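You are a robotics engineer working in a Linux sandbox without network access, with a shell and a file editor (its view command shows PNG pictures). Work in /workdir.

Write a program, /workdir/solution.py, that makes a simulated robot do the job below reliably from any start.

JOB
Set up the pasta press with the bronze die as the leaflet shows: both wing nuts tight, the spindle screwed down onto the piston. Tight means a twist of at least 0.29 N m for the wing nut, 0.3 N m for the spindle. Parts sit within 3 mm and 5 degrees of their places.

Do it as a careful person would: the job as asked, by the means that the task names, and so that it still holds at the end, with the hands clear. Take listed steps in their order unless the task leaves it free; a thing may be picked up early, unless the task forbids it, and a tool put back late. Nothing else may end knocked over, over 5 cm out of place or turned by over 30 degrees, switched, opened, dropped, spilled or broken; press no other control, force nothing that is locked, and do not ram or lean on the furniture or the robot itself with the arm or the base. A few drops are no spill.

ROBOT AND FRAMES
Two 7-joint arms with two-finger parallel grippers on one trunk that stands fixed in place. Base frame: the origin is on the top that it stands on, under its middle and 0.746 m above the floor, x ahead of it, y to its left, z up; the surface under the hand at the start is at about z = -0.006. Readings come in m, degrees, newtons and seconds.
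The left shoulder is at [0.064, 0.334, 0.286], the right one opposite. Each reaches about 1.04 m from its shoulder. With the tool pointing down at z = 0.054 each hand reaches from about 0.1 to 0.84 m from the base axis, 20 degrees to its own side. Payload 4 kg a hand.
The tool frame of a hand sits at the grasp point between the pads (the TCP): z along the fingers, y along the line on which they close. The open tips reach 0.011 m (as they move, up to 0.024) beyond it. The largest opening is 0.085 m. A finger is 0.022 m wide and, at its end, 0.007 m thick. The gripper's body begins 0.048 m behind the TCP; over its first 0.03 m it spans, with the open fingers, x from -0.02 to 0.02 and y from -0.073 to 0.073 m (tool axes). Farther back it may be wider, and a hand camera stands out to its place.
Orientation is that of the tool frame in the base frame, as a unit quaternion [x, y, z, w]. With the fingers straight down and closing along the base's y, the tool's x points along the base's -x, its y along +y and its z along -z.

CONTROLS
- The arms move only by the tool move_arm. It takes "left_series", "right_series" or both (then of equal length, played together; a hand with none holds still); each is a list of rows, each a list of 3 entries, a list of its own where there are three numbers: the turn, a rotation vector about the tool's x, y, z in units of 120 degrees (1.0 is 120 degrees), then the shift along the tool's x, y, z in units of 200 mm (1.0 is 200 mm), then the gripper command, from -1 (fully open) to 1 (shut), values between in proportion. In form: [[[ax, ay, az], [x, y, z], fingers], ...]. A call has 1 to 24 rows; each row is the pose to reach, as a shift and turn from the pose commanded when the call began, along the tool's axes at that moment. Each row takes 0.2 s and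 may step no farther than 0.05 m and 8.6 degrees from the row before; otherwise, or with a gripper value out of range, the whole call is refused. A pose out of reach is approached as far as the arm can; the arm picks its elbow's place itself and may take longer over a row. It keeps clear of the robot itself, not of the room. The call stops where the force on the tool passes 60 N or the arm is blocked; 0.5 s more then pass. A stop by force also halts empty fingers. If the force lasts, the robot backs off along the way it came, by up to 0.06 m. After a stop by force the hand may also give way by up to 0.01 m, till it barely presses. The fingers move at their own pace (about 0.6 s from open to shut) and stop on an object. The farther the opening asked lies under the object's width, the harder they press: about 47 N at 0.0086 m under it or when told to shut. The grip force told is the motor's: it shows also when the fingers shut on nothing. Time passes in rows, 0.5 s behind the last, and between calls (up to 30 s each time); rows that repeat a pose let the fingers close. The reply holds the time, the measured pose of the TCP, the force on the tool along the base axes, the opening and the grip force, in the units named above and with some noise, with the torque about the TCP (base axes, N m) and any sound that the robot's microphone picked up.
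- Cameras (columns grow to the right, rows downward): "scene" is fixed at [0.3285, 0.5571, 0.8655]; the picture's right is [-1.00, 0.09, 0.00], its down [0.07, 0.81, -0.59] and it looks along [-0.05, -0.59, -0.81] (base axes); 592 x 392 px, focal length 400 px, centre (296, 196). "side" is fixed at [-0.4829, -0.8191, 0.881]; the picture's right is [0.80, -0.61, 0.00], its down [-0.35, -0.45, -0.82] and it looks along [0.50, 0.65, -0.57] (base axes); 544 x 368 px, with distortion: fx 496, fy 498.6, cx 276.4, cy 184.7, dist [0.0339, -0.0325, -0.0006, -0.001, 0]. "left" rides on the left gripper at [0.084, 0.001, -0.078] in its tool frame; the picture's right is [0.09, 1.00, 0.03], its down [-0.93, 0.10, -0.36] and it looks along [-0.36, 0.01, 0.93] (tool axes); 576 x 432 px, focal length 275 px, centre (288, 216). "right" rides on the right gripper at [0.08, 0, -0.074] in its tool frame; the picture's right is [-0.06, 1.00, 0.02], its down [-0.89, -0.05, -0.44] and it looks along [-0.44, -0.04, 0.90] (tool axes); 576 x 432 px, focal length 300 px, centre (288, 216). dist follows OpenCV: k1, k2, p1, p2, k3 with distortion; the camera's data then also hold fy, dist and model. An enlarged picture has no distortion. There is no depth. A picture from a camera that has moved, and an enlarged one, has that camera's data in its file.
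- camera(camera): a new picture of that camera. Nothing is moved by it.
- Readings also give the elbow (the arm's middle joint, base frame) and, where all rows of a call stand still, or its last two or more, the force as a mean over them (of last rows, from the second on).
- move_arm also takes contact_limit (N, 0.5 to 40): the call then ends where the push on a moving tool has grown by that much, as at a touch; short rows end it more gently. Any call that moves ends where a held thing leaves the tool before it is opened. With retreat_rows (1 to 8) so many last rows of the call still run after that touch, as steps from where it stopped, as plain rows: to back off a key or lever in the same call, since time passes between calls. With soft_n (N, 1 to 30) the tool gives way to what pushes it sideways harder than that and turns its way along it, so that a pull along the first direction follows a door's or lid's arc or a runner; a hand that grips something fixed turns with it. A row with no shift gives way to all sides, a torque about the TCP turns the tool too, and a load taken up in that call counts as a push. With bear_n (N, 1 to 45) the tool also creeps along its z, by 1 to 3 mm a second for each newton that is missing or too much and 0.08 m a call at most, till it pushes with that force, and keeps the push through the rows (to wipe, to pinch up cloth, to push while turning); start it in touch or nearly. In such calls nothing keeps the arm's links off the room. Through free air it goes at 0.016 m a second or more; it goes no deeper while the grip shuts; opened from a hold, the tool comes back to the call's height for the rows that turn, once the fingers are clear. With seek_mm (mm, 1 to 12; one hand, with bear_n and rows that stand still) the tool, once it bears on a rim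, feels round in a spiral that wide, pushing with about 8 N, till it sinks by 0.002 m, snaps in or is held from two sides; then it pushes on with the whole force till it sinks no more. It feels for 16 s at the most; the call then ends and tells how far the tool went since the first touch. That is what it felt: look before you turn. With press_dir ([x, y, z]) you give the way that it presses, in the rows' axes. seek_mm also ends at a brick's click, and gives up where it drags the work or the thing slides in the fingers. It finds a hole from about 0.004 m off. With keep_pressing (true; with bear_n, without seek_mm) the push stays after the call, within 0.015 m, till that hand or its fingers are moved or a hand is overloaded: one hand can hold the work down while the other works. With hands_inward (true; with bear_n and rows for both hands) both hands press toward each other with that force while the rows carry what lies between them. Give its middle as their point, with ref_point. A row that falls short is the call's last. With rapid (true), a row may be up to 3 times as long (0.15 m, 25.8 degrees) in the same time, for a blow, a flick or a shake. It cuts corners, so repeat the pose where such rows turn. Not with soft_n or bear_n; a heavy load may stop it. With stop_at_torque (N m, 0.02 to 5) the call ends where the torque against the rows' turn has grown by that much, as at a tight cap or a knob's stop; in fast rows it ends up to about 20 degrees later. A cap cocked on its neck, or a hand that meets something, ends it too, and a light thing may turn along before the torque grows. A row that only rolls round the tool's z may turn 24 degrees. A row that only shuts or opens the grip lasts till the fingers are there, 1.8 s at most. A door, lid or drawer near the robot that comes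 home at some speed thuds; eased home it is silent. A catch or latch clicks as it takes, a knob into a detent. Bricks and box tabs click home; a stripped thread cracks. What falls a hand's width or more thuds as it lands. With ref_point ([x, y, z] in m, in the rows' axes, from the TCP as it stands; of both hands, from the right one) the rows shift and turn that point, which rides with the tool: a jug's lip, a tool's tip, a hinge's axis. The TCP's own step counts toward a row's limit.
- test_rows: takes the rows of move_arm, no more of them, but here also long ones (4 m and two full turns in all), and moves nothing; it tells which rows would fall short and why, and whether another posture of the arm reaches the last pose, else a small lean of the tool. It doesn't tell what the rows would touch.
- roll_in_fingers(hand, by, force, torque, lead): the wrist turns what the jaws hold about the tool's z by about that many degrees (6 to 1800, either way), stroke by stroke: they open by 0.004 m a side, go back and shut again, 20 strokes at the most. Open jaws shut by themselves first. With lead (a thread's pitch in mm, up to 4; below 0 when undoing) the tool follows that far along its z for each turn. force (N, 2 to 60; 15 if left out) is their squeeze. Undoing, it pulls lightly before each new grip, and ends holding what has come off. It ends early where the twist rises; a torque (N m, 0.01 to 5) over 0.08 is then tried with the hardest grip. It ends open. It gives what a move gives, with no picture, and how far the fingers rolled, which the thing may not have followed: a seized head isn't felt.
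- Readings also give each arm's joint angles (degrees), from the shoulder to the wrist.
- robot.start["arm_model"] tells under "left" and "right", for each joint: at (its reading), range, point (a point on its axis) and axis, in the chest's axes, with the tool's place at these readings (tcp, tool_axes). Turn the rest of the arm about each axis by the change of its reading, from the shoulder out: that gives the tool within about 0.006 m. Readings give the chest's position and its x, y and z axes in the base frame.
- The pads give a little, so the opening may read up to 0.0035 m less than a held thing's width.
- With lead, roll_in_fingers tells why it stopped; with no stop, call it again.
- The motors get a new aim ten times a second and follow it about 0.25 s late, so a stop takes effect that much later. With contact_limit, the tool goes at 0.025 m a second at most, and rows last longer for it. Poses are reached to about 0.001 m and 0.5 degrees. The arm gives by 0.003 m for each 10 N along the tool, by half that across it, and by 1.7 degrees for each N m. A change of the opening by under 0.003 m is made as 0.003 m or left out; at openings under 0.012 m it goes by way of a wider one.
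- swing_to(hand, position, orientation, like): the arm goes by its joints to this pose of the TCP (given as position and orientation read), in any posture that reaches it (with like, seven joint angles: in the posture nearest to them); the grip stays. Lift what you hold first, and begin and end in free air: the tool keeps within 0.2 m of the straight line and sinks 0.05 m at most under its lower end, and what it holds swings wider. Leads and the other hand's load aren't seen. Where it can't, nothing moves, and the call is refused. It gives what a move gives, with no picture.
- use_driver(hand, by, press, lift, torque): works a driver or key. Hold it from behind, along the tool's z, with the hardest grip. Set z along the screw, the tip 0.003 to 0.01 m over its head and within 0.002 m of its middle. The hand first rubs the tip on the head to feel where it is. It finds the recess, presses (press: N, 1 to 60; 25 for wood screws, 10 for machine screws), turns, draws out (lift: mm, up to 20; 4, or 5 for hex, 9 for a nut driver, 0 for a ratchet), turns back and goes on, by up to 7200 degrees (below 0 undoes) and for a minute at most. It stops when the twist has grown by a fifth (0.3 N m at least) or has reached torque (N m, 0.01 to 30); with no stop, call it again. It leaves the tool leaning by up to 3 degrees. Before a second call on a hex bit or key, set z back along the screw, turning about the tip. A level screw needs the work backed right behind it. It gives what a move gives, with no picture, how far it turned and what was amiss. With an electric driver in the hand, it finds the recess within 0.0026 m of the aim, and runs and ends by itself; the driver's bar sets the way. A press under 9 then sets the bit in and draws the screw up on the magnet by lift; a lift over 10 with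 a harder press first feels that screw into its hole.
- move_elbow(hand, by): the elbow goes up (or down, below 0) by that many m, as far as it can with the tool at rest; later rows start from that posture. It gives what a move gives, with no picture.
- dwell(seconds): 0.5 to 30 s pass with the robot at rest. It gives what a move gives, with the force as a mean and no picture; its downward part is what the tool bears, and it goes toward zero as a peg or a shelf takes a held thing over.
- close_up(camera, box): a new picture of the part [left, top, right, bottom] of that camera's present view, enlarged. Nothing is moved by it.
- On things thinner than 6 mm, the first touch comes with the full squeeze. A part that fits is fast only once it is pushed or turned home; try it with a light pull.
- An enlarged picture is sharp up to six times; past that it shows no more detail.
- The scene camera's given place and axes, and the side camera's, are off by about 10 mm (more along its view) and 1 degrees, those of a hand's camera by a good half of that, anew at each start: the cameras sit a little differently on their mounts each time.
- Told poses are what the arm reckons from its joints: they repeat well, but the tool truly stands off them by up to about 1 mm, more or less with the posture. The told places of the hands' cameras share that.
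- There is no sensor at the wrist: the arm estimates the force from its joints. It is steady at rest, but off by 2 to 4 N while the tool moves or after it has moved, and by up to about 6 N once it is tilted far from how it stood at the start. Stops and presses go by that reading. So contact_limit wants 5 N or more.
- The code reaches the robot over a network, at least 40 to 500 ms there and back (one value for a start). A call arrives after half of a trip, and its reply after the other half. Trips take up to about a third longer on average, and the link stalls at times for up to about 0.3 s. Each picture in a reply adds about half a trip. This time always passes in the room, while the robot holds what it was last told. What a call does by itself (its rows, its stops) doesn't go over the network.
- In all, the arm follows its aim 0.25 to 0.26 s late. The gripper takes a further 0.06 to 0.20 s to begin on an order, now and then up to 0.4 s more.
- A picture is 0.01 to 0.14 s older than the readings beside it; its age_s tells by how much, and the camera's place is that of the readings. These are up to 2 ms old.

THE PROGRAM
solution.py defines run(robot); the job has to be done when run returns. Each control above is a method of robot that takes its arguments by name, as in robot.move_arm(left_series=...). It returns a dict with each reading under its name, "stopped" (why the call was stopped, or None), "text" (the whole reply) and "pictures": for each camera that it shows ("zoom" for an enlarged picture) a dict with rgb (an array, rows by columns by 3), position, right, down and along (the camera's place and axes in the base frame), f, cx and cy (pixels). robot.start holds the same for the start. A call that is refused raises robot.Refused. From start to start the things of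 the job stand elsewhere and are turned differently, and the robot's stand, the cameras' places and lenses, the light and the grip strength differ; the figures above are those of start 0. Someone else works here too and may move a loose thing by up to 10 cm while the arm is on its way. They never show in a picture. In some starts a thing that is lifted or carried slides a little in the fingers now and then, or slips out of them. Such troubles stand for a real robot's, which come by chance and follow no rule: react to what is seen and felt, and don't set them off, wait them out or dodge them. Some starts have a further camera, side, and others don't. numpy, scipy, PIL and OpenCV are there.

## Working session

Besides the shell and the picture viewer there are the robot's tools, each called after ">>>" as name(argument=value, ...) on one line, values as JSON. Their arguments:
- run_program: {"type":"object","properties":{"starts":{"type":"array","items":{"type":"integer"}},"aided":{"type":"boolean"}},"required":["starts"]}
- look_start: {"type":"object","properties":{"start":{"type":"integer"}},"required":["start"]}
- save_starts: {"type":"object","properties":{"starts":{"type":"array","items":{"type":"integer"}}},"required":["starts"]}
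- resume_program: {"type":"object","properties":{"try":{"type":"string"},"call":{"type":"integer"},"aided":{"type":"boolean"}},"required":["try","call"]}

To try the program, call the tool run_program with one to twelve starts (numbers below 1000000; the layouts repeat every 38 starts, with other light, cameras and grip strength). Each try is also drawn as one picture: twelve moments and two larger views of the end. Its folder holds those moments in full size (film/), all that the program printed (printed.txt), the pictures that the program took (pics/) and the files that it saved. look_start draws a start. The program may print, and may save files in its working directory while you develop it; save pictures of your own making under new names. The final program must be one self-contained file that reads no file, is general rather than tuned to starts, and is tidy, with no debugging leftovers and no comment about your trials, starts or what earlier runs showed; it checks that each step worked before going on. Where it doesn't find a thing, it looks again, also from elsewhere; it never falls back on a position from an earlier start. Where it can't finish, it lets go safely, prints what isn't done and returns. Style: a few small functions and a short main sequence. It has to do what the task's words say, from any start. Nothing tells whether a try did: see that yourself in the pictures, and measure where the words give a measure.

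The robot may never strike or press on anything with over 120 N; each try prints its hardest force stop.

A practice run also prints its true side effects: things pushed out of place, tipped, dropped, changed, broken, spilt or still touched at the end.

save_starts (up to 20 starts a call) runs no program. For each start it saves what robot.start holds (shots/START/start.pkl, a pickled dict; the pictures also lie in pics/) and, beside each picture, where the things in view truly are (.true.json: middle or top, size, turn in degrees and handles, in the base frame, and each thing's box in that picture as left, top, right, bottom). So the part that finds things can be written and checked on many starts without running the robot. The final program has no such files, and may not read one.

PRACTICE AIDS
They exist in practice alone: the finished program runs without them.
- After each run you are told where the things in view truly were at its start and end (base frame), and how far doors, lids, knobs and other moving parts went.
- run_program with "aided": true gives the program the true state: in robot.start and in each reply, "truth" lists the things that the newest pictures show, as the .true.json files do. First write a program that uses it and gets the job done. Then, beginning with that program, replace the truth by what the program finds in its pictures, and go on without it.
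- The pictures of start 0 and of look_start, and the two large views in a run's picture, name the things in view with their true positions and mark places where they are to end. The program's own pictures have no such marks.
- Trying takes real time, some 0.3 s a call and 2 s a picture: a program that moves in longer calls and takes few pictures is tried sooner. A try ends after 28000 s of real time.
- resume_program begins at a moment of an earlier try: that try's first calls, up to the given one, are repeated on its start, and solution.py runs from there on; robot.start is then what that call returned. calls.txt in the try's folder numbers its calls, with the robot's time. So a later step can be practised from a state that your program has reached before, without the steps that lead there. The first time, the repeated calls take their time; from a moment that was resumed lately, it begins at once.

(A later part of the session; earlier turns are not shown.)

```bash
cd /workdir; cat src/d_arm.py src/e_bench.py
```

```text
# ---------------------------------------------------------------- arms

SHOULDER = np.array([0.06, 0.33, 0.286])
UPPER_ARM, FOREARM, WRIST = 0.4208, 0.3143, 0.3095
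LEAST_ANGLES, MOST_ANGLES = np.array([[0, 0, 0, 15, 0, 10, 0], [120, 120, 0, 142, 90, 113, 160]])
FULLY_OPEN = 0.085
TOUCH = 8
PLAY = np.array([0.6 * MM] * 3 + [0.3] * 3)


def finger_reach(opening):
    """How far the fingertips stand out beyond the TCP."""
    return np.sqrt(0.05715 ** 2 - (opening / 2 - 0.0062) ** 2) - 0.0328


@functools.cache
def hand_shape(opening):
    half, tip = opening / 2 / MM, finger_reach(opening) / MM
    solids = [box(20, 44, -90, -48, 5), rod(40, -125, -105, -85), rod(47, *range(-365, -120, 30)),
              box(20, 20, -104, -62, 5, at=(83, 0, 0)), box(25, 45, -155, -120, 5, at=(57, 0, 0)),
              box(12, 18, -102, -62, 3, at=(-45, 0, 0))]
    for s in BOTH:
        solids += [box(11, 3.3, tip - 38, tip, at=(0, s * (half + 3.3), 0)),
                   box(8, 3.3, tip - 42, tip - 6, at=(0, s * (half + 9.6), 0)),
                   box(18, 17, -60, tip - 40, 3, at=(0, s * (half + 17), 0)),
                   box(18, 12, -100, tip - 58, 3, at=(0, s * (50 + 0.28 * half), 0))]
    return Thing("hand", solids=solids)


class Arm:
    """One arm with its camera.

    load is the thing in its fingers, at its pose in the tool frame. offset makes its poses agree with the other arm's.
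    """

    def __init__(self, robot, side):
        self.robot, self.side, self.sign = robot, side, 1 if side == "left" else -1
        self.reply, self.grip, self.load = robot.start, FULLY_OPEN, None
        self.shoulder, self.offset = SHOULDER * [1, self.sign, 1], np.eye(4)
        data = robot.start["pictures"][side]
        self.mount, self.focal = inv(self.pose) @ told_pose(data), data["f"]
        self.camera_error, self.last_aim, self.caution = np.eye(4), self.pose, {}

    def reading(self, name):
        return np.array(self.reply[f"{self.side}_{name}"])

    @property
    def pose(self):
        return self.offset @ make_pose(self.reading("position"), Rotation.from_quat(self.reading("orientation")))

    @property
    def aim(self):
        """The commanded pose, from which rows count: it lies within the motors' play of the measured one."""
        return self.pose @ from_vector(np.clip(to_vector(inv(self.pose) @ self.last_aim), -PLAY, PLAY))

    @property
    def opening(self):
        return float(self.reading("gripper_width"))

    @property
    def hand(self):
        return hand_shape(self.opening).at(self.pose)

    @property
    def carried(self):
        return self.load.at(self.pose @ self.load.pose)

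    def polar(self, pose):
        """A pose as the wrist's heading, reach and height, the tool's lean, and its roll from the heading."""
        x, y, z = apply(pose, [0, 0, -WRIST]) - self.shoulder
        heading = np.degrees(np.arctan2(y, x))
        relative = turn("xz", 180, -heading) @ pose
        return np.r_[heading, np.hypot(x, y), z, Rotation.from_matrix(relative[:3, :3]).as_euler("XYZ", degrees=True)]

    def from_polar(self, heading, reach, height, *angles):
        wrist = shift(*self.shoulder) @ turn("z", heading) @ shift(reach, 0, height)
        return wrist @ turn("xxyz", 180, *angles) @ shift(z=WRIST)

    def roll(self, pose):
        return self.polar(pose)[5]

    def joints_for(self, pose):
        """Roughly the joint angles that reach a pose with the elbow up."""
        heading, reach, height, *_ = self.polar(pose)
        cosine = (reach ** 2 + height ** 2 - UPPER_ARM ** 2 - FOREARM ** 2) / (2 * UPPER_ARM * FOREARM)
        bend = np.arccos(np.clip(cosine, -1, 1))
        lean = np.arctan2(reach, height) - np.arctan2(FOREARM * np.sin(bend), UPPER_ARM + FOREARM * np.cos(bend))
        lean, bend = np.degrees([lean, bend])
        hand = turn("yz", -lean - bend, -heading) @ pose
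        swivel, roll = self.sign * np.degrees(np.arctan2([hand[1, 2], -hand[2, 1]], [hand[0, 2], hand[2, 0]]))
        return np.array([-self.sign * heading, lean, 0, bend, swivel, tilt(hand), roll])

    def reaches(self, pose):
        _, reach, _, _, _, roll = self.polar(pose)
        joints = abs(self.joints_for(pose))
        return reach > 0.15 and abs(roll) < 160 and all(LEAST_ANGLES <= joints) and all(joints <= MOST_ANGLES)

    def eased(self, pose, level):
        """An upright pose at that level which is near the given one and well within reach."""
        heading, reach, _, _, _, roll = self.polar(pose)
        return self.from_polar(*np.clip([heading, reach], [-55, 0.3], [55, 0.5]), level + WRIST - SHOULDER[2], 0, 0, 0.8 * roll)

    def arc(self, *stops):
        """Poses that lead from stop to stop round the shoulder and never roll the wrist through its limit."""
        path = []
        for first, last in itertools.pairwise(map(self.polar, stops)):
            samples = [self.from_polar(*values) for values in np.linspace(first, last, 21)]
            count = 20 * max(stride(a, b) for a, b in itertools.pairwise(samples))
            path += [self.from_polar(*values) for values in np.linspace(first, last, int(count) + 2)[1:]]
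        return path

    def ways(self, goal):
        """Ways to a goal, each as rise, passage and descent: first direct ones, then such as lead through easy poses."""
        for most_rise, level in itertools.product((0.4, 0.1, 0.01), np.arange(0.06, 0.42, 0.03)):
            up, down = (shift(z=np.clip(level - pose[2, 3], 0, most_rise)) @ pose for pose in (self.pose, goal))
            between = [self.eased(pose, level) for pose in (up, down) if most_rise < 0.4]
            yield self.arc(self.pose, up), self.arc(up, *between, down), self.arc(down, goal)

    def rows(self, poses):
        ways = [to_vector(inv(self.aim) @ pose) for pose in poses]
        for before, way in itertools.pairwise(ways):
            if norm(way[3:] - before[3:]) > 180:
                way[3:] *= 1 - 360 / norm(way[3:])
        fingers = float(np.clip(1 - 2 * self.grip / FULLY_OPEN, -1, 1))
        return {f"{self.side}_series": [[list(way[3:] / 120), list(way[:3] / 0.2), fingers] for way in ways]}

    def can_follow(self, path):
        chosen = np.linspace(len(path) - 1, 0, 24).astype(int)[::-1]
        return "short" not in self.robot.test_rows(**self.rows([path[k] for k in chosen]))["text"]

    def run(self, poses, **options):
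        """Takes the TCP through the poses, a row for each; gives the reason if it was stopped."""
        while poses:
            poses = line(self.aim, poses[0]) + poses[1:]
            batch, poses = poses[:24], poses[24:]
            self.reply = self.robot.move_arm(**self.rows(batch), **options)
            reason = self.reply["stopped"] or (apart(self.pose, batch[-1]) > 0.05 and "out of reach")
            self.last_aim = self.pose if reason else batch[-1]
            if reason:
                return reason
        return None

    def go(self, poses, **options):
        """Runs through the poses and makes sure of the last. An arm that has once bumped feels its way from then on."""
        for way in (poses + poses[-1:], poses[-1:], poses[-1:]):
            if reason := self.run(way, **(self.caution | options)):
                if "passed its limit" in reason:
                    self.caution = {"contact_limit": 20}
                raise Trouble(f"the {self.side} arm stopped: {reason}")
            if apart(self.pose, poses[-1]) < 1.1 * MM:
                return
        if apart(self.pose, poses[-1]) > 3 * MM:
            raise Trouble(f"the {self.side} arm fell short")

        self.grip = opening
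        self.run([self.aim] * 2)

    def swing(self, pose):
        """Goes to the pose in the posture that joints_for assumes."""
        orientation = Rotation.from_matrix(pose[:3, :3]).as_quat()
        with contextlib.suppress(self.robot.Refused):
            self.reply = self.robot.swing_to(hand=self.side, position=list(pose[:3, 3]), orientation=list(orientation),
                                             like=list(self.joints_for(pose)))
            self.last_aim = self.pose

    def twist(self, angle, step, pivot=shift(), **options):
        """Turns the hand clockwise, a step in each row, about the z axis of a pivot in the tool frame."""
        angles = np.linspace(0, angle, int(abs(angle) / step) + 2)[1:]
        return self.run([self.aim @ pivot @ turn("z", a) @ inv(pivot) for a in angles], **options)

    def viewpoint(self, target, distance, yaw, pitch):
        """The tool pose that has the target in the middle of the picture."""
        return pointing_down(target, yaw * self.sign, pitch) @ shift(*-apply(self.mount, [0, 0, distance]))

    def look(self, target=None, width=None):
        """A whole picture, or one that is about so wide round a target."""
        if width is None:
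            return Picture(self.robot.camera(camera=self.side)["pictures"][self.side], self)
        x, y, depth = apply(inv(self.pose @ self.mount @ self.camera_error), target)
        half = FRAME / 2 * np.clip(width * self.focal / depth / FRAME[0], 1 / 6, 1)
        middle = np.clip(FRAME / 2 + self.focal * np.array([x, y]) / depth, half, FRAME - half)
        reply = self.robot.close_up(camera=self.side, box=np.r_[middle - half, middle + half].tolist())
        return Picture(reply["pictures"]["zoom"], self)

    def sight(self, thing):
        return self.look(thing.middle(), 2.7 * norm(thing.points() - thing.middle(), axis=1).max() + 0.03)


# ---------------------------------------------------------------- the bench

HALF_ROUND, ALL_ROUND = range(0, 180, 4), range(0, 360, 6)

# The distances, yaws and pitches from which each camera looks at the stand.
STAND_VIEWS = [(0.32, 0, 30), (0.34, 20, -20), (0.27, 60, 0), (0.34, 135, -20), (0.3, 150, 20), (0.27, 195, 0), (0.27, 260, 0)]

# The tilts at which a thing may rest, each with the turns that are worth trying.
FACES = {
    "stand": {0: HALF_ROUND},
    "leaflet": {0: range(-24, 25, 2)},
    "block": {0: HALF_ROUND},
    "barrel": {0: [0]},
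    "yoke": {0: HALF_ROUND},
    "bronze die": {0: [0]},
    "spindle": {0: HALF_ROUND, 85.5: ALL_ROUND},
    "piston": {0: [0]},
    "steel die": {0: [0]},
    "wing nut": {0: HALF_ROUND},
}

# The further tilts at which it may come to rest after a fall.
FALLEN = {"barrel": [92], "yoke": [90, 112], "wing nut": [90], "spindle": [180]}


def resting_tilts(thing):
    return [*FACES[thing.name], *FALLEN.get(thing.name, [])]


def resting(thing, angle):
    """The pose of a thing that lies on the ground at that tilt."""
    points = thing.at(turn("x", angle)).points()
    return shift(y=-points[:, 1].mean(), z=-points[:, 2].min()) @ turn("x", angle) if angle else shift()


def faces(thing, fallen=False):
    """The poses in which a thing may rest, with their turns."""
    more = itertools.product(FALLEN.get(thing.name, []) if fallen else [], np.reshape(ALL_ROUND, (6, -1)))
    return [(resting(thing, angle), yaws) for angle, yaws in [*FACES[thing.name].items(), *more]]


class Bench:
    """The two arms, and what they have seen of the things on the table."""

    def __init__(self, robot):
        self.arms = [Arm(robot, "left"), Arm(robot, "right")]
        self.stand = Thing("stand", shift(0.3, -0.1) @ turn("z", 90))
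        self.fixed, self.built, self.loose = [], [], []

    @property
    def table(self):
        """The table top with the walls and stores round it; the stand is bolted square to it."""
        return Thing("table", self.stand.pose @ turn("z", -90))

    def others(self, thing=None):
        return [other for other in self.fixed + self.built + self.loose if other is not thing]

    def partner(self, arm):
        return self.arms[arm is self.arms[0]]

    def arms_for(self, point):
        """Both arms, first the one that reaches the point with more ease."""
        return sorted(self.arms, key=lambda arm: abs(norm((point - arm.shoulder)[:2]) - 0.35))

    def obstacles(self, thing=None):
        return [self.table, Thing("trunk"), *self.others(thing)]

    def rest(self, arm):
        return pointing_down([0.38, self.stand.pose[1, 3] + 0.46 * arm.sign, 0.38], 90 * arm.sign)

    def park(self, arm):
        if apart(arm.pose, self.rest(arm)) > 0.02:
            self.fly(arm, self.rest(arm))
            arm.swing(self.rest(arm))

    def risk(self, bodies, passage, descent):
        """How much room the bodies lack, summed over a passage; endless if they would touch something."""
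        total = 0.0
        for count, pose in enumerate(passage + descent):
            room = min(gap(body.at(pose @ body.pose), self.obstacles()) for body in bodies)
            if room < 0.5 * MM:
                return np.inf
            total += max(0.02 - room, 0) if count < len(passage) else 0
        return total

    def clear_ways(self, arm, goal, bodies):
        """The ways to a goal that have ample room, lowest first; then the tighter ones."""
        tight = []
        for rise, passage, descent in arm.ways(goal):
            risk = self.risk(bodies, passage, descent) if all(map(arm.reaches, passage[2:-2])) else np.inf
            if risk == 0:
                yield rise, passage + descent
            elif risk < np.inf:
                tight.append((risk, rise, passage + descent))
        yield from (way[1:] for way in sorted(tight, key=lambda way: way[0]))

    def fly(self, arm, goal, opening=FULLY_OPEN):
        """Takes the hand to the goal; empty fingers go to that opening once they are up."""
        bodies = [hand_shape(arm.opening), arm.load] if arm.load else [hand_shape(opening)]
        for rise, onward in self.clear_ways(arm, goal, bodies):
            if arm.can_follow(rise + onward):
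                if arm.load or arm.grip == opening:
                    return arm.go(rise + onward)
                arm.go(rise)
                arm.set_grip(opening)
                return arm.go(onward)
        self.unwind(arm)
        raise Trouble(f"the {arm.side} arm finds no clear way")

    def unwind(self, arm):
        """Lifts the hand into free air, and there brings the arm back into its usual posture."""
        arm.run(line(arm.pose, shift(z=0.38 - arm.pose[2, 3]) @ arm.pose), contact_limit=20)
        if arm.pose[2, 3] > 0.28:
            arm.swing(arm.eased(arm.pose, 0.38))

    def travel(self, arm, goal, opening=FULLY_OPEN):
        self.park(self.partner(arm))
        self.fly(arm, goal, opening)

    def can_follow(self, arm, *stops):
        self.park(self.partner(arm))
        return arm.can_follow(arm.arc(arm.pose, *stops))

    def view(self, arms, target, distance, yaw, pitch, width=None):
        """A picture of the target, from as near to the wished direction as one of the arms can get."""
        changes = sorted(itertools.product(range(-180, 180, 20), range(-30, 31, 10)), key=norm)
        for arm, (more_yaw, more_pitch) in itertools.product(arms, changes):
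            pose = arm.viewpoint(target, distance, yaw + more_yaw, pitch + more_pitch)
            if arm.reaches(pose) and gap(arm.hand.at(pose), self.obstacles()) > 0.03 and self.can_follow(arm, pose):
                self.travel(arm, pose)
                return arm.look(target, width)
        raise Trouble("there is no way to look")

    def find_stand(self):
        """Finds the stand, which also gives the parts' size, and calibrates both cameras on it."""
        pictures = [self.view(self.arms, [x, 0, 0], 0.5, 0, 20) for x in (0.4, 0.2)]
        _, self.stand = Map(pictures, self.stand.pose[:3, 3], (0.22, 0.45), 0.003).find(self.stand, faces(self.stand))
        self.fixed = [self.stand]
        for arm, size_freedom in zip(self.arms, (0.03, 0)):
            pictures = [p for p in pictures if p.arm is arm]
            pictures += [self.view([arm], self.stand.spot(z=85)[:3, 3], *view, 0.26) for view in STAND_VIEWS]
            seen = self.stand if size_freedom else self.stand.at(self.stand.pose)
            for slack in (0.018, 0.008, 0.004):
                agreement = fit(seen, pictures, [0.02, 0.02, 0.01, 0, 0, 5, size_freedom] + [0.005] * 3 + [0.6] * 3, slack)
            if agreement < SURE:
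                raise Trouble("the stand was not found")
            correction = shift(*(self.stand.pose - seen.pose)[:3, 3])
            arm.offset, arm.last_aim = correction @ arm.offset, correction @ arm.last_aim

    def survey(self):
        """A map of the whole table."""
        middle = self.stand.pose[:3, 3]
        pictures = [self.view([arm], middle + [x, y * arm.sign, 0], 0.48, yaw, pitch) for arm in self.arms[::-1]
                    for x, y, yaw, pitch in [(-0.12, 0.1, 0, 25), (0.1, 0.1, 0, 10), (0.12, 0.33, 30, 15), (-0.08, 0.33, 40, 30)]]
        return Map(pictures, middle, (0.36, 0.6), 0.002)

    def take_stock(self):
        table = self.survey()
        sheets = [Thing("leaflet", size=size) for size in np.arange(0.93, 1.15, 0.03)]
        self.fixed = [self.stand, max((table.find(s, faces(s), [self.stand]) for s in sheets), key=lambda f: f[0])[1]]
        for name in ("block", "barrel", "yoke", "bronze die", "spindle", "piston", "steel die"):
            thing = Thing(name, size=self.stand.size)
            self.loose.append(table.find(thing, faces(thing), self.others())[1])

    def named(self, name):
        return [thing for thing in self.loose if thing.name == name]

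    def close_views(self, point, reach):
        """A map of the table round a point."""
        middle = np.r_[point[:2], self.stand.pose[2, 3]]
        pictures = [self.view(self.arms_for(point), middle + [0, 0, 0.02], 0.35, yaw, pitch, 2.7 * reach) for yaw, pitch in [(10, 30), (150, 10)]]
        return Map(pictures, middle, (reach, reach), reach / 110)

    def refit(self, thing, pictures, lean, slack=0.005, rise=0.003, spins=SMALL_SPINS):
        """Tells whether a thing is about where it should be; if so, notes its exact pose."""
        lean = 4 if tilt(thing.pose) > 20 else lean
        return recognise(thing, pictures, [0.004, 0.004, rise, lean, lean, 6], slack, self.others(thing), spins=spins)

    def find_in(self, near, thing):
        """Seeks a thing in a map from close by; if it is there, notes its pose."""
        block, = self.named("block")
        finds = [near.find(thing, [face], self.others(thing)) for face in faces(thing, fallen=True)]
        if thing.name == "wing nut":
            others = [other for other in self.others(thing) if other is not block]
            finds.append(near.find(thing, [(shift(z=34 * MM * block.size), HALF_ROUND)], others))
        best = 0, thing.pose
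        for score, found in sorted(finds, key=lambda find: -find[0]):
            if score > max(best[0], 0.15):
                thing.pose = found.pose
                agreement = (self.refit(thing, near.pictures, 0, 0.003, 0.001)
                             or self.refit(thing, [near.pictures[-1].arm.sight(thing)], 0, 0.003, 0.001))
                best = max(best, (score * agreement ** 2, thing.pose), key=lambda sighting: sighting[0])
        thing.pose = best[1]
        return best[0] > 0

    def locate(self, thing):
        """Finds a thing near where it was last seen, or else anywhere on the table."""
        near = self.close_views(thing.middle(), 0.17)
        if self.find_in(near, thing) or self.refit(thing, near.pictures, 3):
            return
        table, ruled_out = self.survey(), []
        for _ in range(4):
            _, guess = table.find(thing, faces(thing, fallen=True), self.others(thing) + ruled_out)
            if self.find_in(self.close_views(guess.middle(), 0.12), thing):
                return
            ruled_out.append(Thing("ruled out", shift(*guess.middle()), solids=[rod(80, 0, 1)]))
        raise Trouble(f"the {thing.name} was not found")

    def find_nuts(self):
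        block, = self.named("block")
        near = self.close_views(block.middle(), 0.12)
        for _ in BOTH:
            nut = Thing("wing nut", block.pose, block.size)
            if not self.find_in(near, nut):
                self.locate(nut)
            self.loose.append(nut)
```

```bash
cd /workdir; cat src/f_handling.py src/g_job.py
```

```text
# ---------------------------------------------------------------- handling

ANY_WAY, ANY_LEAN = range(0, 360, 15), range(-25, 136, 5)

# Where a part may be held: the level, how far the tips go past it, the width there, the turns of the hand.
NUT_HUB, WING_TIPS, SPINDLE_HUB = (7, 3, 17, (0, 180)), (18, 7, 41, (90, 270)), (80, 9, 26, (0, 180))
SHAFT = [(52, 6, 15, (90, 270)), (43, 2.5, 15, (90, 270))]
HOLDS = {
    "bronze die": [(10, 4, 50, ANY_WAY)],
    "barrel": [(66, 10, 56, ANY_WAY)],
    "piston": [(29, 8, 14, ANY_WAY)],
    "yoke": [(7, 4, 44, (0, 180)), (22, 7, 30, ANY_WAY)],
    "wing nut": [WING_TIPS, NUT_HUB],
    "spindle": [SPINDLE_HUB, *SHAFT],
}
TOPPLED_HOLDS = {
    "barrel": [(45, 10, 54, (90, 270))],
    "yoke": [(27, 6, 30, (90, 270)), (32, 6, 30, (90, 270))],
    "wing nut": [WING_TIPS, (13, 4, 41, (90, 270)), (13, 2, 41, (90, 270))],
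    "spindle": SHAFT,
}

# The hand stays within MOST_LEAN of straight down. A part set down at a slight tilt settles by itself.
MOST_LEAN, SLIGHT_TILT = 56, 22


def is_handy(pose):
    return tilt(pose) > 180 - MOST_LEAN


@dataclass
class Grasp:
    """An arm's TCP in the frame of a part, and the part's width there."""
    arm: Arm
    pose: np.ndarray
    width: float

    @property
    def opening(self):
        return self.width + 0.012

    def room(self, thing_pose, obstacles, opening):
        """The hand's clearance on a part at that pose, and on its way to it and up from it."""
        pose = thing_pose @ self.pose
        way = [p for back in (0.012, 0.045, 0.1) for p in (pose @ shift(z=-back), shift(z=back) @ pose)]
        if not (is_handy(pose) and all(map(self.arm.reaches, [pose, *way]))):
            return 0.0
        least = min(gap(hand_shape(width).at(pose), obstacles) for width in (self.width, opening))
        return 0.0 if least < 0.7 * MM else min(0.015, 8 * least, *(gap(hand_shape(opening).at(p), obstacles) for p in way))

    def merit(self, thing_pose, obstacles, opening):
        """More for room, easy reach and an upright hand; 0 where the grasp is not possible."""
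        room, pose = self.room(thing_pose, obstacles, opening), thing_pose @ self.pose
        if room < 0.004:
            return 0.0
        _, reach, _, _, _, roll = self.arm.polar(pose)
        return room / 0.004 - abs(reach - 0.42) / 0.15 - abs(roll) / 400 + tilt(pose) / 10

    def best_goal(self, goals, obstacles):
        """The goal at which this grasp has most merit, or None."""
        merits = [self.merit(goal, obstacles, self.width + 0.008) for goal in goals]
        return goals[np.argmax(merits)] if any(merits) else None


def rolled(thing):
    """How far a lying thing has rolled about its own axis."""
    return np.degrees(np.arctan2(*thing.pose[2, :2])) if 45 < tilt(thing.pose) < 135 else 0


def grasps(arms, thing, hold, leans):
    level, bite, width = np.array(hold[:3]) * MM * thing.size
    for lean, spin in itertools.product(leans, hold[3]):
        pose = shift(z=level) @ turn("zy", spin - rolled(thing), 180 + lean) @ shift(z=bite - finger_reach(width))
        if is_handy(thing.pose @ pose) and gap(hand_shape(width + 0.003).at(pose), [thing.at(shift())]) > 0.5 * MM:
            yield from (Grasp(arm, pose, width) for arm in arms)


def plan(bench, thing, goals, leans):
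    """The thing, the best grasp that brings it to one of the goals, and that goal; or None."""
    obstacles = bench.obstacles(thing)
    among_pegs = thing.name == "wing nut" and thing.pose[2, 3] > bench.stand.pose[2, 3] + 0.02
    for hold in (HOLDS if tilt(thing.pose) < 45 else TOPPLED_HOLDS)[thing.name][:1 if among_pegs else None]:
        options = [(grasp.merit(thing.pose, obstacles, grasp.opening), grasp) for grasp in grasps(bench.arms, thing, hold, leans)]
        for merit, grasp in sorted(options, key=lambda option: -option[0]):
            if merit and (goal := grasp.best_goal(goals, obstacles)) is not None:
                stops = [shift(z=up) @ pose @ grasp.pose for pose in (thing.pose, goal) for up in (0.1, 0, 0.1)]
                if bench.can_follow(grasp.arm, *stops):
                    return thing, grasp, goal
    return None


def seize(thing, grasp):
    """Goes the last short way to a thing and shuts the fingers on it."""
    arm = grasp.arm
    arm.go(line(arm.pose, thing.pose @ grasp.pose, 0.004), contact_limit=TOUCH)
    arm.set_grip(grasp.width - 0.01)
    if abs(arm.opening - grasp.width) > 0.004:
        raise Trouble(f"the fingers missed the {thing.name}")
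    arm.load = thing.at(inv(arm.pose) @ thing.pose)


def pick(bench, thing, grasp):
    """Comes up to a thing, looking again at each stage, and lifts it."""
    def confirm(slack):
        seen = bench.refit(thing, [arm.sight(thing)], 0, slack, 0.0005)
        if not seen or gap(arm.hand.at(thing.pose @ grasp.pose), bench.obstacles(thing)) < 0:
            raise Trouble(f"the {thing.name} is no longer where it was")

    arm = grasp.arm
    bench.travel(arm, thing.pose @ grasp.pose @ shift(z=-0.08), grasp.opening)
    confirm(0.008)
    arm.go(line(arm.pose, thing.pose @ grasp.pose @ shift(z=-0.03), 0.015))
    confirm(0.003)
    seize(thing, grasp)
    bench.loose.remove(thing)
    lift(bench, arm)
    check_load(arm, 0.005)


def lift(bench, arm):
    """Raises the load a little: straight up if there is room, else away from what is near."""
    def room(way):
        return min(0.01, *(gap(body.at(way @ body.pose), bench.obstacles()) for body in (arm.hand, arm.carried)))

    way = max((shift(x, y, 0.04) for x, y in itertools.product((0, 0.01, -0.01), repeat=2)), key=room)
    arm.go(line(arm.pose, way @ arm.pose, 0.012))


def check_load(arm, slack):
    """Notes how the load sits in the fingers; tells whether it was seen there."""
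    thing = arm.carried
    lean = np.degrees(np.arctan2(*arm.load.pose[[0, 2], 2]))
    pivot = arm.pose @ shift(z=finger_reach(arm.opening) - 0.005) @ turn("y", lean)
    seen = recognise(thing, [arm.sight(thing)], [0.003, 0.001, 0.0015, 0.5, 3, 5], slack, pivot=pivot)
    arm.load.pose = inv(arm.pose) @ thing.pose
    return seen


def hover(bench, arm, goal):
    """Carries the load to a pose in the air; tells whether it was seen there."""
    bench.travel(arm, shift(z=0.02) @ goal @ inv(arm.load.pose))
    check_load(arm, 0.012)
    arm.go([goal @ inv(arm.load.pose)])
    return check_load(arm, 0.003)


def lower(arm, depth):
    """Sinks gently, or rises, till something holds the load back."""
    arm.run(line(arm.aim, shift(z=-depth) @ arm.aim, 1.3 * MM), contact_limit=TOUCH)


def withdraw(arm, distance=0.045):
    arm.load = None
    arm.set_grip(arm.opening + 0.008)
    arm.run(line(arm.pose, arm.pose @ shift(z=-distance), 0.012))


def let_go(arm):
    thing = arm.carried
    withdraw(arm)
    return thing


def free_spots(bench, thing):
    """The few places on the table that have the most room round them."""
    spots = np.array(list(itertools.product(np.arange(0.1, 0.5, 0.01), np.arange(-0.3, 0.3, 0.01), bench.stand.pose[2:3, 3])))
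    room = np.min([other.distance(spots + [0, 0, up]) - up / 2 for other in bench.obstacles(thing)[1:] for up in (0.005, 0.12)], axis=0)
    strain = np.max([abs(norm((spots - arm.shoulder)[:, :2], axis=1) - 0.42) for arm in bench.arms], axis=0)
    worth = np.minimum(room, 0.12) - 0.2 * strain
    for _ in range(4):
        spot = spots[worth.argmax()]
        worth[norm(spots - spot, axis=1) < 0.1] = -1
        yield spot


def poses_on(spot, thing, angle):
    face = resting(thing, angle) @ turn("z", rolled(thing))
    return [shift(*spot) @ turn("z", spin) @ face for spin in ANY_WAY]


def put_down(bench, arm, goal):
    hover(bench, arm, shift(z=0.005) @ goal)
    lower(arm, 0.015)
    bench.loose.append(let_go(arm))
    if tilt(goal) > 1:
        bench.locate(bench.loose[-1])


def set_aside(bench, arm):
    grasp = Grasp(arm, inv(arm.load.pose), arm.opening)
    for spot, angle in itertools.product(free_spots(bench, arm.load), resting_tilts(arm.load)):
        if (goal := grasp.best_goal(poses_on(spot, arm.load, angle), bench.obstacles())) is not None:
            return put_down(bench, arm, goal)
    raise Trouble(f"there is no place for the {arm.load.name}")


def recover(bench):
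    """Frees both hands: what they still carry is put down on the table."""
    for arm in bench.arms:
        if arm.load and arm.opening - arm.grip > 0.004:
            set_aside(bench, arm)
        elif arm.load:
            lost, arm.load = arm.carried, None
            lost.pose[2, 3] = bench.stand.pose[2, 3]
            bench.loose.append(lost)
        elif arm.grip < FULLY_OPEN:
            withdraw(arm)


def plan_standing(bench, thing, spot):
    """A move that leaves a thing upright on that spot, or None."""
    move = plan(bench, thing, poses_on(spot, thing, 0), ANY_LEAN)
    if not move and thing.name in ("yoke", "wing nut"):
        move = plan(bench, thing, poses_on(spot, thing, SLIGHT_TILT), ANY_LEAN)
    return move


def plan_lying(bench, thing, spot, angle):
    """A move that lays a toppled thing on that spot, if it can so that it may be stood up next; or None."""
    if tilt(thing.pose) > 135:
        goals = [pose @ turn("z", spin) for pose in poses_on(spot, thing, angle + SLIGHT_TILT) for spin in (0, 180)]
    else:
        goals = [pose for pose in poses_on(spot, thing, angle)[::3] if plan_standing(bench, thing.at(pose), spot)]
    return plan(bench, thing, goals, ANY_LEAN)


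def stopovers(bench, thing):
    """Moves that bring a thing nearer to standing where it can be gripped from above."""
    spots = list(free_spots(bench, thing))
    yield from (plan_standing(bench, thing, spot) for spot in spots)
    if tilt(thing.pose) > 45:
        yield from (plan_lying(bench, thing, spot, angle) for spot in spots for angle in resting_tilts(thing) if 45 < angle < 135)


def first(moves):
    return next(filter(None, moves), (None, None, None))


def take(bench, name, goals):
    """Picks up a part from straight above, if need be after moving it; gives the arm and the goal that suits it."""
    for _ in range(5):
        thing, grasp, goal = first(plan(bench, thing, goals, [0]) for thing in bench.named(name))
        if thing:
            pick(bench, thing, grasp)
            return grasp.arm, goal
        thing, grasp, goal = first(move for thing in bench.named(name) for move in stopovers(bench, thing))
        if not thing:
            break
        pick(bench, thing, grasp)
        put_down(bench, grasp.arm, goal)
    raise Trouble(f"the {name} cannot be gripped")


# ---------------------------------------------------------------- the job

# The level on the stand at which a part comes to rest, how far it dips in on its way there, and its possible turns.
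SEATS = {
    "bronze die": (51, 5, ANY_WAY),
    "barrel": (56, 9, ANY_WAY),
    "piston": (108, 24, ANY_WAY),
    "yoke": (132, 22, (0, 180)),
    "wing nut": (152.5, 1, ANY_WAY),
    "spindle": (163, 1, ANY_WAY),
}
ROD_SPACING, YOKE_TOP = 56, 12

# The pitch of each thread, and a hold on the hub, in which the wings or the bar bear on the fingers if it slips.
THREADS = {"wing nut": (1.5 * MM, NUT_HUB), "spindle": (4 * MM, SPINDLE_HUB)}
MOST_ROLL = 135

# Twists in N m. The arm's estimate may be 0.3 too high, so TIGHT lies well over what the job asks.
SNUG, TIGHT = 0.4, 0.8


def seat(bench, arm, goal):
    """Brings the load home, or starts it on its thread; if that fails, it is lifted off again."""
    name = arm.load.name
    height = (SEATS[name][1] * bench.stand.size + 4) * MM
    if not hover(bench, arm, shift(z=height) @ goal):
        raise Trouble(f"the {name} has slipped")
    stand = bench.stand.at(bench.stand.pose)
    if fit(stand, [arm.look()], [0.002, 0.002], 0.002, [arm.carried, *bench.built]) > SEEN:
        goal = stand.pose @ inv(bench.stand.pose) @ goal
    arm.go([shift(z=height) @ goal @ inv(arm.load.pose)])
    lower(arm, height + 0.008)
    for search in ({}, {"seek_mm": 4}, {}):
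        if arm.carried.pose[2, 3] > goal[2, 3] + 2 * MM:
            arm.run([arm.aim] * 24, bear_n=44 if name == "piston" else 12, **search)
            arm.run([arm.aim] * 6, bear_n=6)
    if arm.carried.pose[2, 3] > goal[2, 3] + 3.5 * MM:
        arm.go(line(arm.aim, shift(z=height) @ arm.aim, 0.005))
    elif name in THREADS:
        arm.twist(MOST_ROLL - arm.roll(arm.pose), 8, arm.load.pose @ turn("x", 180), bear_n=9, stop_at_torque=SNUG)
        lower(arm, -0.008)
    return arm.carried.pose[2, 3] < goal[2, 3] + 3.5 * MM


def both_sides(bench, arm, part):
    return [bench.view([arm], part.middle(), 0.25, yaw, -10, 0.16) for yaw in (180, 0)]


def is_home(part, goal):
    x, y, z = (part.pose - goal)[:3, 3]
    return np.hypot(x, y) < 3 * MM and -20 * MM < z < 3 * MM and tilt(part.pose) < 4


def install(bench, name, side=0):
    """Fetches a part, puts it in its place and looks whether it sits there."""
    level, _, spins = SEATS[name]
    goals = [bench.stand.spot(ROD_SPACING * side, 0, level) @ turn("z", spin) for spin in spins]
    part = min(bench.named(name), key=lambda thing: apart(thing.pose, goals[0]))
    if not is_home(part, goals[0]):
        arm, goal = take(bench, name, goals)
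        if name in THREADS:
            goal = min(goals, key=lambda goal: (arm.roll(goal @ inv(arm.load.pose)) + MOST_ROLL) % 360)
        if not any(seat(bench, arm, goal) for _ in range(3)):
            raise Trouble(f"the {name} does not go home")
        bench.loose.append(part := let_go(arm))
        if name not in THREADS:
            part.pose = goal
        if not (bench.refit(part, both_sides(bench, arm, part), 3) and is_home(part, goal)):
            raise Trouble(f"the {name} is not seated")
    bench.loose.remove(part)
    bench.built.append(part)


def gauge(bench, arm, part):
    """Looks how far a threaded part has still to go: all three end level with the yoke's top."""
    yoke = bench.built[3]
    pictures = both_sides(bench, arm, part)
    if not (bench.refit(yoke, pictures, 1) and bench.refit(part, pictures, 0, spins=ALL_SPINS)):
        raise Trouble(f"the {part.name} is not on its thread")
    return part.pose[2, 3] - yoke.spot(z=YOKE_TOP)[2, 3]


def wind(bench, arm, part, angle, step, torque):
    """Turns a part down its thread, stroke by stroke; tells whether the twist reached that torque on the way."""
    pitch, hold = THREADS[part.name]
    part.pose = shift(*part.pose[:3, 3]) @ turn("z", to_vector(part.pose)[5])
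    for stroke in range(int(angle / 180) + 3):
        grasp = min(grasps([arm], part, hold, [0]), key=lambda g: (arm.roll(part.pose @ g.pose) + MOST_ROLL) % 360)
        if stroke:
            arm.twist(arm.roll(part.pose @ grasp.pose) - arm.roll(arm.pose), 23)
        else:
            bench.travel(arm, shift(z=0.03) @ part.pose @ grasp.pose, grasp.opening)
        seize(part, grasp)
        roll = arm.roll(arm.pose)
        stopped = arm.twist(min(angle, MOST_ROLL - roll), step, bear_n=5, stop_at_torque=torque)
        reached = "torque" in str(stopped) and "torque" in str(arm.twist(15, 1, stop_at_torque=torque))
        turned = arm.roll(arm.pose) - roll
        part.pose, angle = part.pose @ turn("z", -turned) @ shift(z=-pitch * turned / 360), angle - turned
        withdraw(arm, 0.03)
        if reached or angle < 10:
            return reached
    return False


def run_down(bench, index):
    """Screws a part down till it all but touches; one nut tightened alone would cock the yoke."""
    part = bench.built[index]
    arm = bench.arms_for(part.middle())[0]
    snug = False
    for _ in range(5):
        height = gauge(bench, arm, part)
        angle = 360 * height / THREADS[part.name][0] - 90
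        if angle < 60 or (snug and height < 2 * MM):
            return
        snug = wind(bench, arm, part, angle * (0.75 if angle > 720 else 1), 15, SNUG)
    raise Trouble(f"the {part.name} does not run down its thread")


def tighten(bench, index):
    part = bench.built[index]
    arm = bench.arms_for(part.middle())[0]
    run_down(bench, index)
    if not wind(bench, arm, part, 720, 2, TIGHT) or abs(gauge(bench, arm, part)) > 2.5 * MM:
        raise Trouble(f"the {part.name} does not come tight on its seat")


def find_parts(bench):
    bench.loose.clear()
    for arm in bench.arms:
        arm.swing(bench.rest(arm))
    bench.find_stand()
    bench.take_stock()
    bench.find_nuts()


STEPS = [
    ("find the parts", find_parts),
    ("put in the bronze die", install, "bronze die"),
    ("put on the barrel", install, "barrel"),
    ("push in the piston", install, "piston"),
    ("put on the yoke", install, "yoke"),
    ("start the first wing nut", install, "wing nut", 1),
    ("run down the first wing nut", run_down, 4),
    ("start the second wing nut", install, "wing nut", -1),
    ("tighten the second wing nut", tighten, 5),
    ("tighten the first wing nut", tighten, 4),
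    ("start the spindle", install, "spindle"),
    ("tighten the spindle", tighten, 6),
]


def attempt(robot, bench, step, *arguments):
    """Tries a step several times; after each failure the hands are freed and its parts are sought again."""
    for tries in range(6):
        try:
            if tries:
                recover(bench)
                for thing in bench.loose:
                    if thing.name in arguments:
                        bench.locate(thing)
            step(bench, *arguments)
            return True
        except (Trouble, robot.Refused) as trouble:
            print("Trouble:", trouble)
    return False


def stand_clear(bench):
    for arm in bench.arms:
        if arm.load:
            lower(arm, arm.pose[2, 3])
            withdraw(arm)
        bench.park(arm)


def run(robot):
    bench = Bench(robot)
    steps = list(STEPS)
    while steps and attempt(robot, bench, *steps[0][1:]):
        steps.pop(0)
    attempt(robot, bench, recover)
    attempt(robot, bench, stand_clear)
    print("Not done: " + "; ".join(step[0] for step in steps) if steps else "The press is set up.")
```

```bash
cd /workdir; cat src/dev.py build.py off.py sm.sh lg.sh t_find.py ed.py; cat tr.py; ls runs | tr '\n' ' '
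```

```text
# ---- dev hooks
import pickle, time, os
LOG=[]; FITS=[]; T0=time.time()
def V(p):
    v=to_vector(p); yaw=np.degrees(np.arctan2(p[1,0],p[0,0])); return f"[{v[0]*1e3:.1f} {v[1]*1e3:.1f} {v[2]*1e3:.1f} yaw {yaw:.1f} tilt {tilt(p):.1f}]"
_pi=Picture.__init__
def _pinit(self,data,arm):
    _pi(self,data,arm); self.n=len(LOG)
    LOG.append(dict({k:v for k,v in data.items() if k!='rgb'},jpg=cv2.imencode('.png',data['rgb'])[1],side=arm.side,reply={k:v for k,v in arm.reply.items() if k not in('pictures','text','arm_model')},err=arm.camera_error))
Picture.__init__=_pinit
def TT(t): return (t.name,t.pose.copy(),t.size)
_fit=fit
def fit(thing,pictures,freedom,slack,others=(),pivot=None):
    p0=thing.pose; rec=dict(thing=TT(thing),pics=[p.n for p in pictures],freedom=freedom,slack=slack,others=[TT(o) for o in others if o.name in SHAPES],pivot=pivot)
    q=_fit(thing,pictures,freedom,slack,others,pivot); rec.update(out=TT(thing),q=q); FITS.append(rec)
    print(f"   fit#{len(FITS)-1} {thing.name} p{[p.n for p in pictures]} q={q:.2f} {V(thing.pose)} moved {((thing.pose-p0)[:3,3]*1e3).round(1)} s={thing.size:.3f}")
    return q
_find=Map.find
def _f(self,thing,*a,**k):
    t=time.time(); r=_find(self,thing,*a,**k); print(f"   find {thing.name} {r[0]:.2f} {V(r[1].pose)} {time.time()-t:.1f}s"); return r
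Map.find=_f
class Spy:
    def __init__(s,r): s._r=r; s.n=0; s.t=0; s.side='left'
    def __getattr__(s,k):
        f=getattr(s._r,k)
        if k in('start','Refused'): return f
        def g(**kw):
            s.n+=1; r=f(**kw); s.t=r.get('time',s.t)
            opts={a:b for a,b in kw.items() if not a.endswith('series')}
            if k in('move_arm','roll_in_fingers','dwell') and (opts or r['stopped'] or 'sound' in r['text'] or len(kw.get('left_series') or kw.get('right_series'))==1 and 'holds_tight' in [f.name for f in __import__('traceback').extract_stack()]):
                side=kw.get('hand') or ('left' if 'left_series' in kw else 'right' if 'right_series' in kw else s.side); s.side=side
                p=make_pose(r[side+'_position'],Rotation.from_quat(r[side+'_orientation']))
                extra={a:b for a,b in r.items() if not a.startswith(('left','right','chest','text','pictures','time','stopped','truth'))}
                print(f"   c{s.n} t{s.t:.0f} {side[0]} {opts} {V(p)} F{r[side+'_wrist_force']} T{r[side+'_torque']} w{r[side+'_gripper_width']*1e3:.1f} g{r[side+'_grasp_force']}",(r['stopped'] or '')[:90],extra or '')
            if k=='test_rows' and 'short' in r['text']: print('   ',r['text'])
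            return r
        return g
_ar=Arm.run
def _arun(self,poses,**o):
    r=_ar(self,poses,**o)
    if not o and (r or apart(self.pose,poses[-1])>.002):
        t=self.reply['text']; print(f"   SHORT c{SPY.n} {self.side} want {V(poses[-1])} is {V(self.pose)} q{self.reading('joint angles').round()} model{self.joints_for(self.pose).round()} F{self.reading('wrist_force')} | {t[:t.find('time')][:200]!r}")
    return r
Arm.run=_arun
SNAP={}; BENCH=[]
_bi=Bench.__init__
def _binit(self,robot): _bi(self,robot); BENCH.append(self)
Bench.__init__=_binit
def snap():
    b=BENCH[-1]
    SNAP[SPY.n]=dict(fixed=[TT(t) for t in b.fixed],built=[TT(t) for t in b.built],loose=[TT(t) for t in b.loose],arms=[(a.camera_error,a.offset,a.grip,a.load and TT(a.load),a.mount,a.focal) for a in b.arms])
def restore(robot):
    import base64
    S,st=pickle.loads(base64.b64decode(STATE)); SPY.n=CALL
    b=Bench(type('R',(),dict(start=st)))
    b.fixed,b.built,b.loose=([Thing(*t) for t in S[k]] for k in('fixed','built','loose')); b.stand=b.fixed[0]
    for a,(a.camera_error,a.cast,a.grip,l,a.mount,a.focal) in zip(b.arms,S['arms']): a.load=l and Thing(*l); a.offset=np.eye(4) if a.cast is None else a.cast; a.robot=robot; a.reply=robot.start
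    SPY.start=st
    return b
def _wrap(name):
    f=globals().get(name)
    if not f: return
    def sh(a): return f"{a.name}{V(a.pose)}" if isinstance(a,Thing) else f"grasp {a.arm.side} w{a.width*1e3:.0f} {V(a.pose)}" if type(a).__name__=='Grasp' else V(a) if getattr(a,'shape',0)==(4,4) else ' '.join(map(sh,a)) if isinstance(a,tuple) else f"{a:.5f}" if isinstance(a,float) else str(a) if isinstance(a,(str,int,bool,np.bool_)) or a is None else ''
    def g(*a,**k):
        print(f"> {name} c{SPY.n} t{SPY.t:.0f} r{time.time()-T0:.0f}",sh(a)); snap(); r=f(*a,**k); snap()
        if r is not None: print(f"< {name}",sh(r))
        return r
    globals()[name]=g
for _n in 'pick seat let_go put_down install recover gauge wind run_down tighten'.split(): _wrap(_n)
STEPS=[(s[0],globals()[s[1].__name__],*s[2:]) for s in STEPS]
_run=run
def run(robot):
    global SPY
    SPY=Spy(robot)
    np.set_printoptions(suppress=True,linewidth=200)
    try: _run(SPY)
    except Exception:
        import traceback; print('CRASH',traceback.format_exc())
    finally:
        st=dict(SPY.start); st['pictures']={k:v for k,v in st['pictures'].items() if k in('left','right')}
        pickle.dump(dict(start=st,pics=LOG,fits=FITS,snap=SNAP),open('log.pkl','wb'))
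        for t in BENCH[-1].built: print('BUILT',t.name,apply(inv(BENCH[-1].stand.frame),t.pose[:3,3]).round(1),round(tilt(t.pose),1))
        print('END',f"c{SPY.n} t{SPY.t:.0f} r{time.time()-T0:.0f} cpu{time.process_time():.0f} mem{__import__('resource').getrusage(0).ru_maxrss//1024}")
        print(' '*2500)
import sys,glob
parts=sorted(glob.glob('/workdir/src/[a-w]_*.py'))+[f'/workdir/src/{n}.py' for n in sys.argv[1:]]
open('/workdir/solution.py','w').write(''.join(open(p).read() for p in parts).rstrip()+'\n')
"""offline helpers: load a run's log.pkl as Pictures"""
import glob, pickle, types, time, sys
exec(''.join(open(p).read() for p in sorted(glob.glob('/workdir/src/[a-w]_*.py'))))
from tr import truth
from mont import mont
np.set_printoptions(suppress=True,precision=4,linewidth=200)
def V(p):
    v=to_vector(p); yaw=np.degrees(np.arctan2(p[1,0],p[0,0])); return f"[{v[0]*1e3:.1f} {v[1]*1e3:.1f} {v[2]*1e3:.1f} yaw {yaw:.1f} tilt {tilt(p):.1f}]"
def load(run):
    global D
    D=pickle.load(open(f'/workdir/runs/{run}/log.pkl','rb'))
    robot=types.SimpleNamespace(start=D['start'])
    arms={s:Arm(robot,s) for s in('left','right')}; P=[]
    for d in D['pics']:
        a=arms[d['side']]; a.reply=d['reply']; d['rgb']=cv2.imdecode(d['jpg'],1); a.camera_error=d['err']
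        P.append(Picture(d,a))
    load.fits=D.get('fits'); load.robot=robot; load.D=D
    return arms,P
def draw(pic,things,k=1,others=(),col=(0,255,0)):
    im=cv2.resize((255*np.clip(pic.image[...,::-1]/255.,0,1)**.7).astype(np.uint8),None,fx=k,fy=k,interpolation=cv2.INTER_CUBIC if k>=1 else cv2.INTER_AREA)
    for t in things:
        for u,v in (pic.project(t.edges(pic.camera[:3,3],[pic.hand,*others] if t.name!='hand' else [])[:,0])+.5)*k:
            if 0<=u<im.shape[1] and 0<=v<im.shape[0]: im[int(v),int(u)]=col
    return im
def show(run,ks,cols=3,k=.8):
    arms,P=load(run); ims=[]; L=[]
    for i in ks:
        f=load.fits[i]; ims.append(draw(P[f['pics'][-1]],[Thing(*f['out'])],k,[Thing(*o) for o in f['others']])); L.append(f"#{i} {f['q']:.2f}")
    mont(ims,'v/a.png',cols,1,L)
if __name__=='__main__':
    show(sys.argv[1],[int(x) for x in sys.argv[2:]],*((2,1.2) if len(sys.argv)<5 else (3,.8) if len(sys.argv)<12 else (4,.6)))
#!/bin/bash
# short summary of runs: sm.sh 028
for d in /workdir/runs/$1*; do echo "== $(basename $d)"; grep "Trouble\|CRASH\|Error\|^END\|Not done\|set up\|seek_mm\|< seat False\|sound\|left the tool" $d/printed.txt | sed "s/ F\[.*g[0-9.]* / /; s/stopped in row [0-9]* ([a-z]* hand)://; s/{'bear_n': \([0-9]*\), 'seek_mm': 4}/seek\1/" | cut -c1-150; grep "^< gauge" $d/printed.txt | awk '{printf "%.2f ",$3*1000} END{print ""}'; grep ^BUILT $d/printed.txt | cut -c7- | tr -s ' ' | tr '\n' ';'; echo; done
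#!/bin/bash
# compact log view (runs of fits on the same pictures are folded to the best): lg.sh RUN [extra grep -v pattern]
python3 - /workdir/runs/$1/printed.txt <<'P' | grep -v "find \|stand p\|^  File\|^    [a-z~^ ]\|^< plan\|^> let_go\|^> plan${2:+\\|$2}" | sed "s/stopped in row \([0-9]*\) ([a-z]* hand): the force on the tool changed.*/STOP\1/; s/ s=[01]\.[0-9]*//; s/{'contact_limit': 8}/cl/; s/ yaw / y/g; s/ tilt / t/g; s/{'bear_n': 5, 'stop_at_torque': /b/; s/{'stop_at_torque': /s/; s/stopped in row \([0-9]*\) ([a-z]* hand): the torque grew.*/TORQ\1/" | tr -s ' ' | cut -c1-170
import sys,re,itertools
def key(l):
    m=re.match(r'\s+fit#\d+ (.*? p\[.*?\]) q=',l); return m[1] if m else object()
for k,g in itertools.groupby(open(sys.argv[1]),key):
    g=list(g); best=g[0]
    if len(g)>1:
        q=lambda l:float(re.search(r'q=([-\d.]+)',l)[1])
        for l in g:
            if q(l)>q(best)+.02: best=l
    print(best,end='')
P
"""re-run find_in on all close views of a run: python3 t_find.py RUN..."""
from off import *
import multiprocessing as mp
def one(run):
    arms,P=load(run); S=load.D['snap']; s=S[max(S)]; out=[]
    b=Bench.__new__(Bench); b.fixed,b.built,b.loose=([Thing(*t) for t in s[k]] for k in('fixed','built','loose')); b.stand=b.fixed[0]
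    done=set()
    for f in load.fits:
        key=tuple(f['pics']),len(f['others'])
        if len(f['pics'])!=2 or key in done or f['freedom'][2]!=0.001: continue
        done.add(key); pics=[P[k] for k in f['pics']]
        thing=Thing(*f['thing']); oth=[Thing(*o) for o in f['others']]
        b.fixed,b.built,b.loose=oth[:2],[],oth[2:]+[thing]
        c=pics[0].camera; mid=c[:3,3]+c[:3,2]*(b.stand.pose[2,3]+.02-c[2,3])/c[2,2]; mid[2]-=.02
        reach=.35*576/pics[0].focal/2.7
        near=Map(pics,mid,(reach,reach),reach/110)
        for a in arms.values(): a.sight=lambda t:pics[-1]
        t=time.time(); r=b.find_in(near,thing)
        out.append(f"{run} {f['pics']} {thing.name} {r} {(thing.middle()*1e3).round()} {V(thing.pose)} roll {np.degrees(np.arcsin(thing.pose[2,0])):.0f} q{np.mean([Outline(thing,p,oth).agreement() for p in pics]):.2f} {time.time()-t:.1f}s")
    return '\n'.join(out)
if __name__=='__main__':
    print('\n'.join(mp.Pool(4).map(one,sys.argv[1:])))
def sub(path,a,b,n=1):
    path='/workdir/src/'+path+'.py'; s=open(path).read(); assert s.count(a)>=1,(path,a); open(path,'w').write(s.replace(a,b) if n==0 else s.replace(a,b,n))
def cut(path,a,z,b):
    """replace from a up to (not including) z"""
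    path='/workdir/src/'+path+'.py'; s=open(path).read(); i=s.index(a); j=s.index(z,i+1); open(path,'w').write(s[:i]+b+s[j:])
import json,glob
def truth(s):
    T={}
    for f in glob.glob(f'/workdir/shots/{s}/pics/*.true.json'):
        for t in json.load(open(f))['things']:
            T[(t['name'],tuple(t['centre']))]=t
    return [t for k,t in sorted(T.items())]
002_start0 003_start0 005_start0 006_start0 007_start1 007_start10 007_start11 007_start12 007_start14 007_start15 007_start17 007_start19 007_start2 007_start3 007_start6 007_start8 008_start0 008_start1 008_start12 008_start14 008_start19 008_start5 009_start0 010_start0 011_start0 012_start0 013_start0 014_start0 015_start0 016_start0 017_start0 018_start2 018_start3 019_start2 020_start2 021_start2 022_start2 023_start2 024_start2 025_start2 026_start2 027_start2 028_start0 028_start1 028_start3 028_start4 028_start5 028_start6 029_start0 029_start1 029_start10 029_start11 029_start12 029_start3 029_start4 029_start5 029_start6 029_start7 029_start8 029_start9 030_start12 030_start5 030_start9 031_start11 031_start12 031_start13 031_start3 031_start5 031_start9 032_start12 032_start13 032_start14 032_start15 032_start16 032_start17 032_start18 032_start19 033_start13 034_start13 035_start13 036_start13 037_start12 037_start16 037_start17 037_start18 038_start16 039_start16 040_start0 040_start1 040_start13 040_start14 040_start15 040_start2 040_start4 040_start6 
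```

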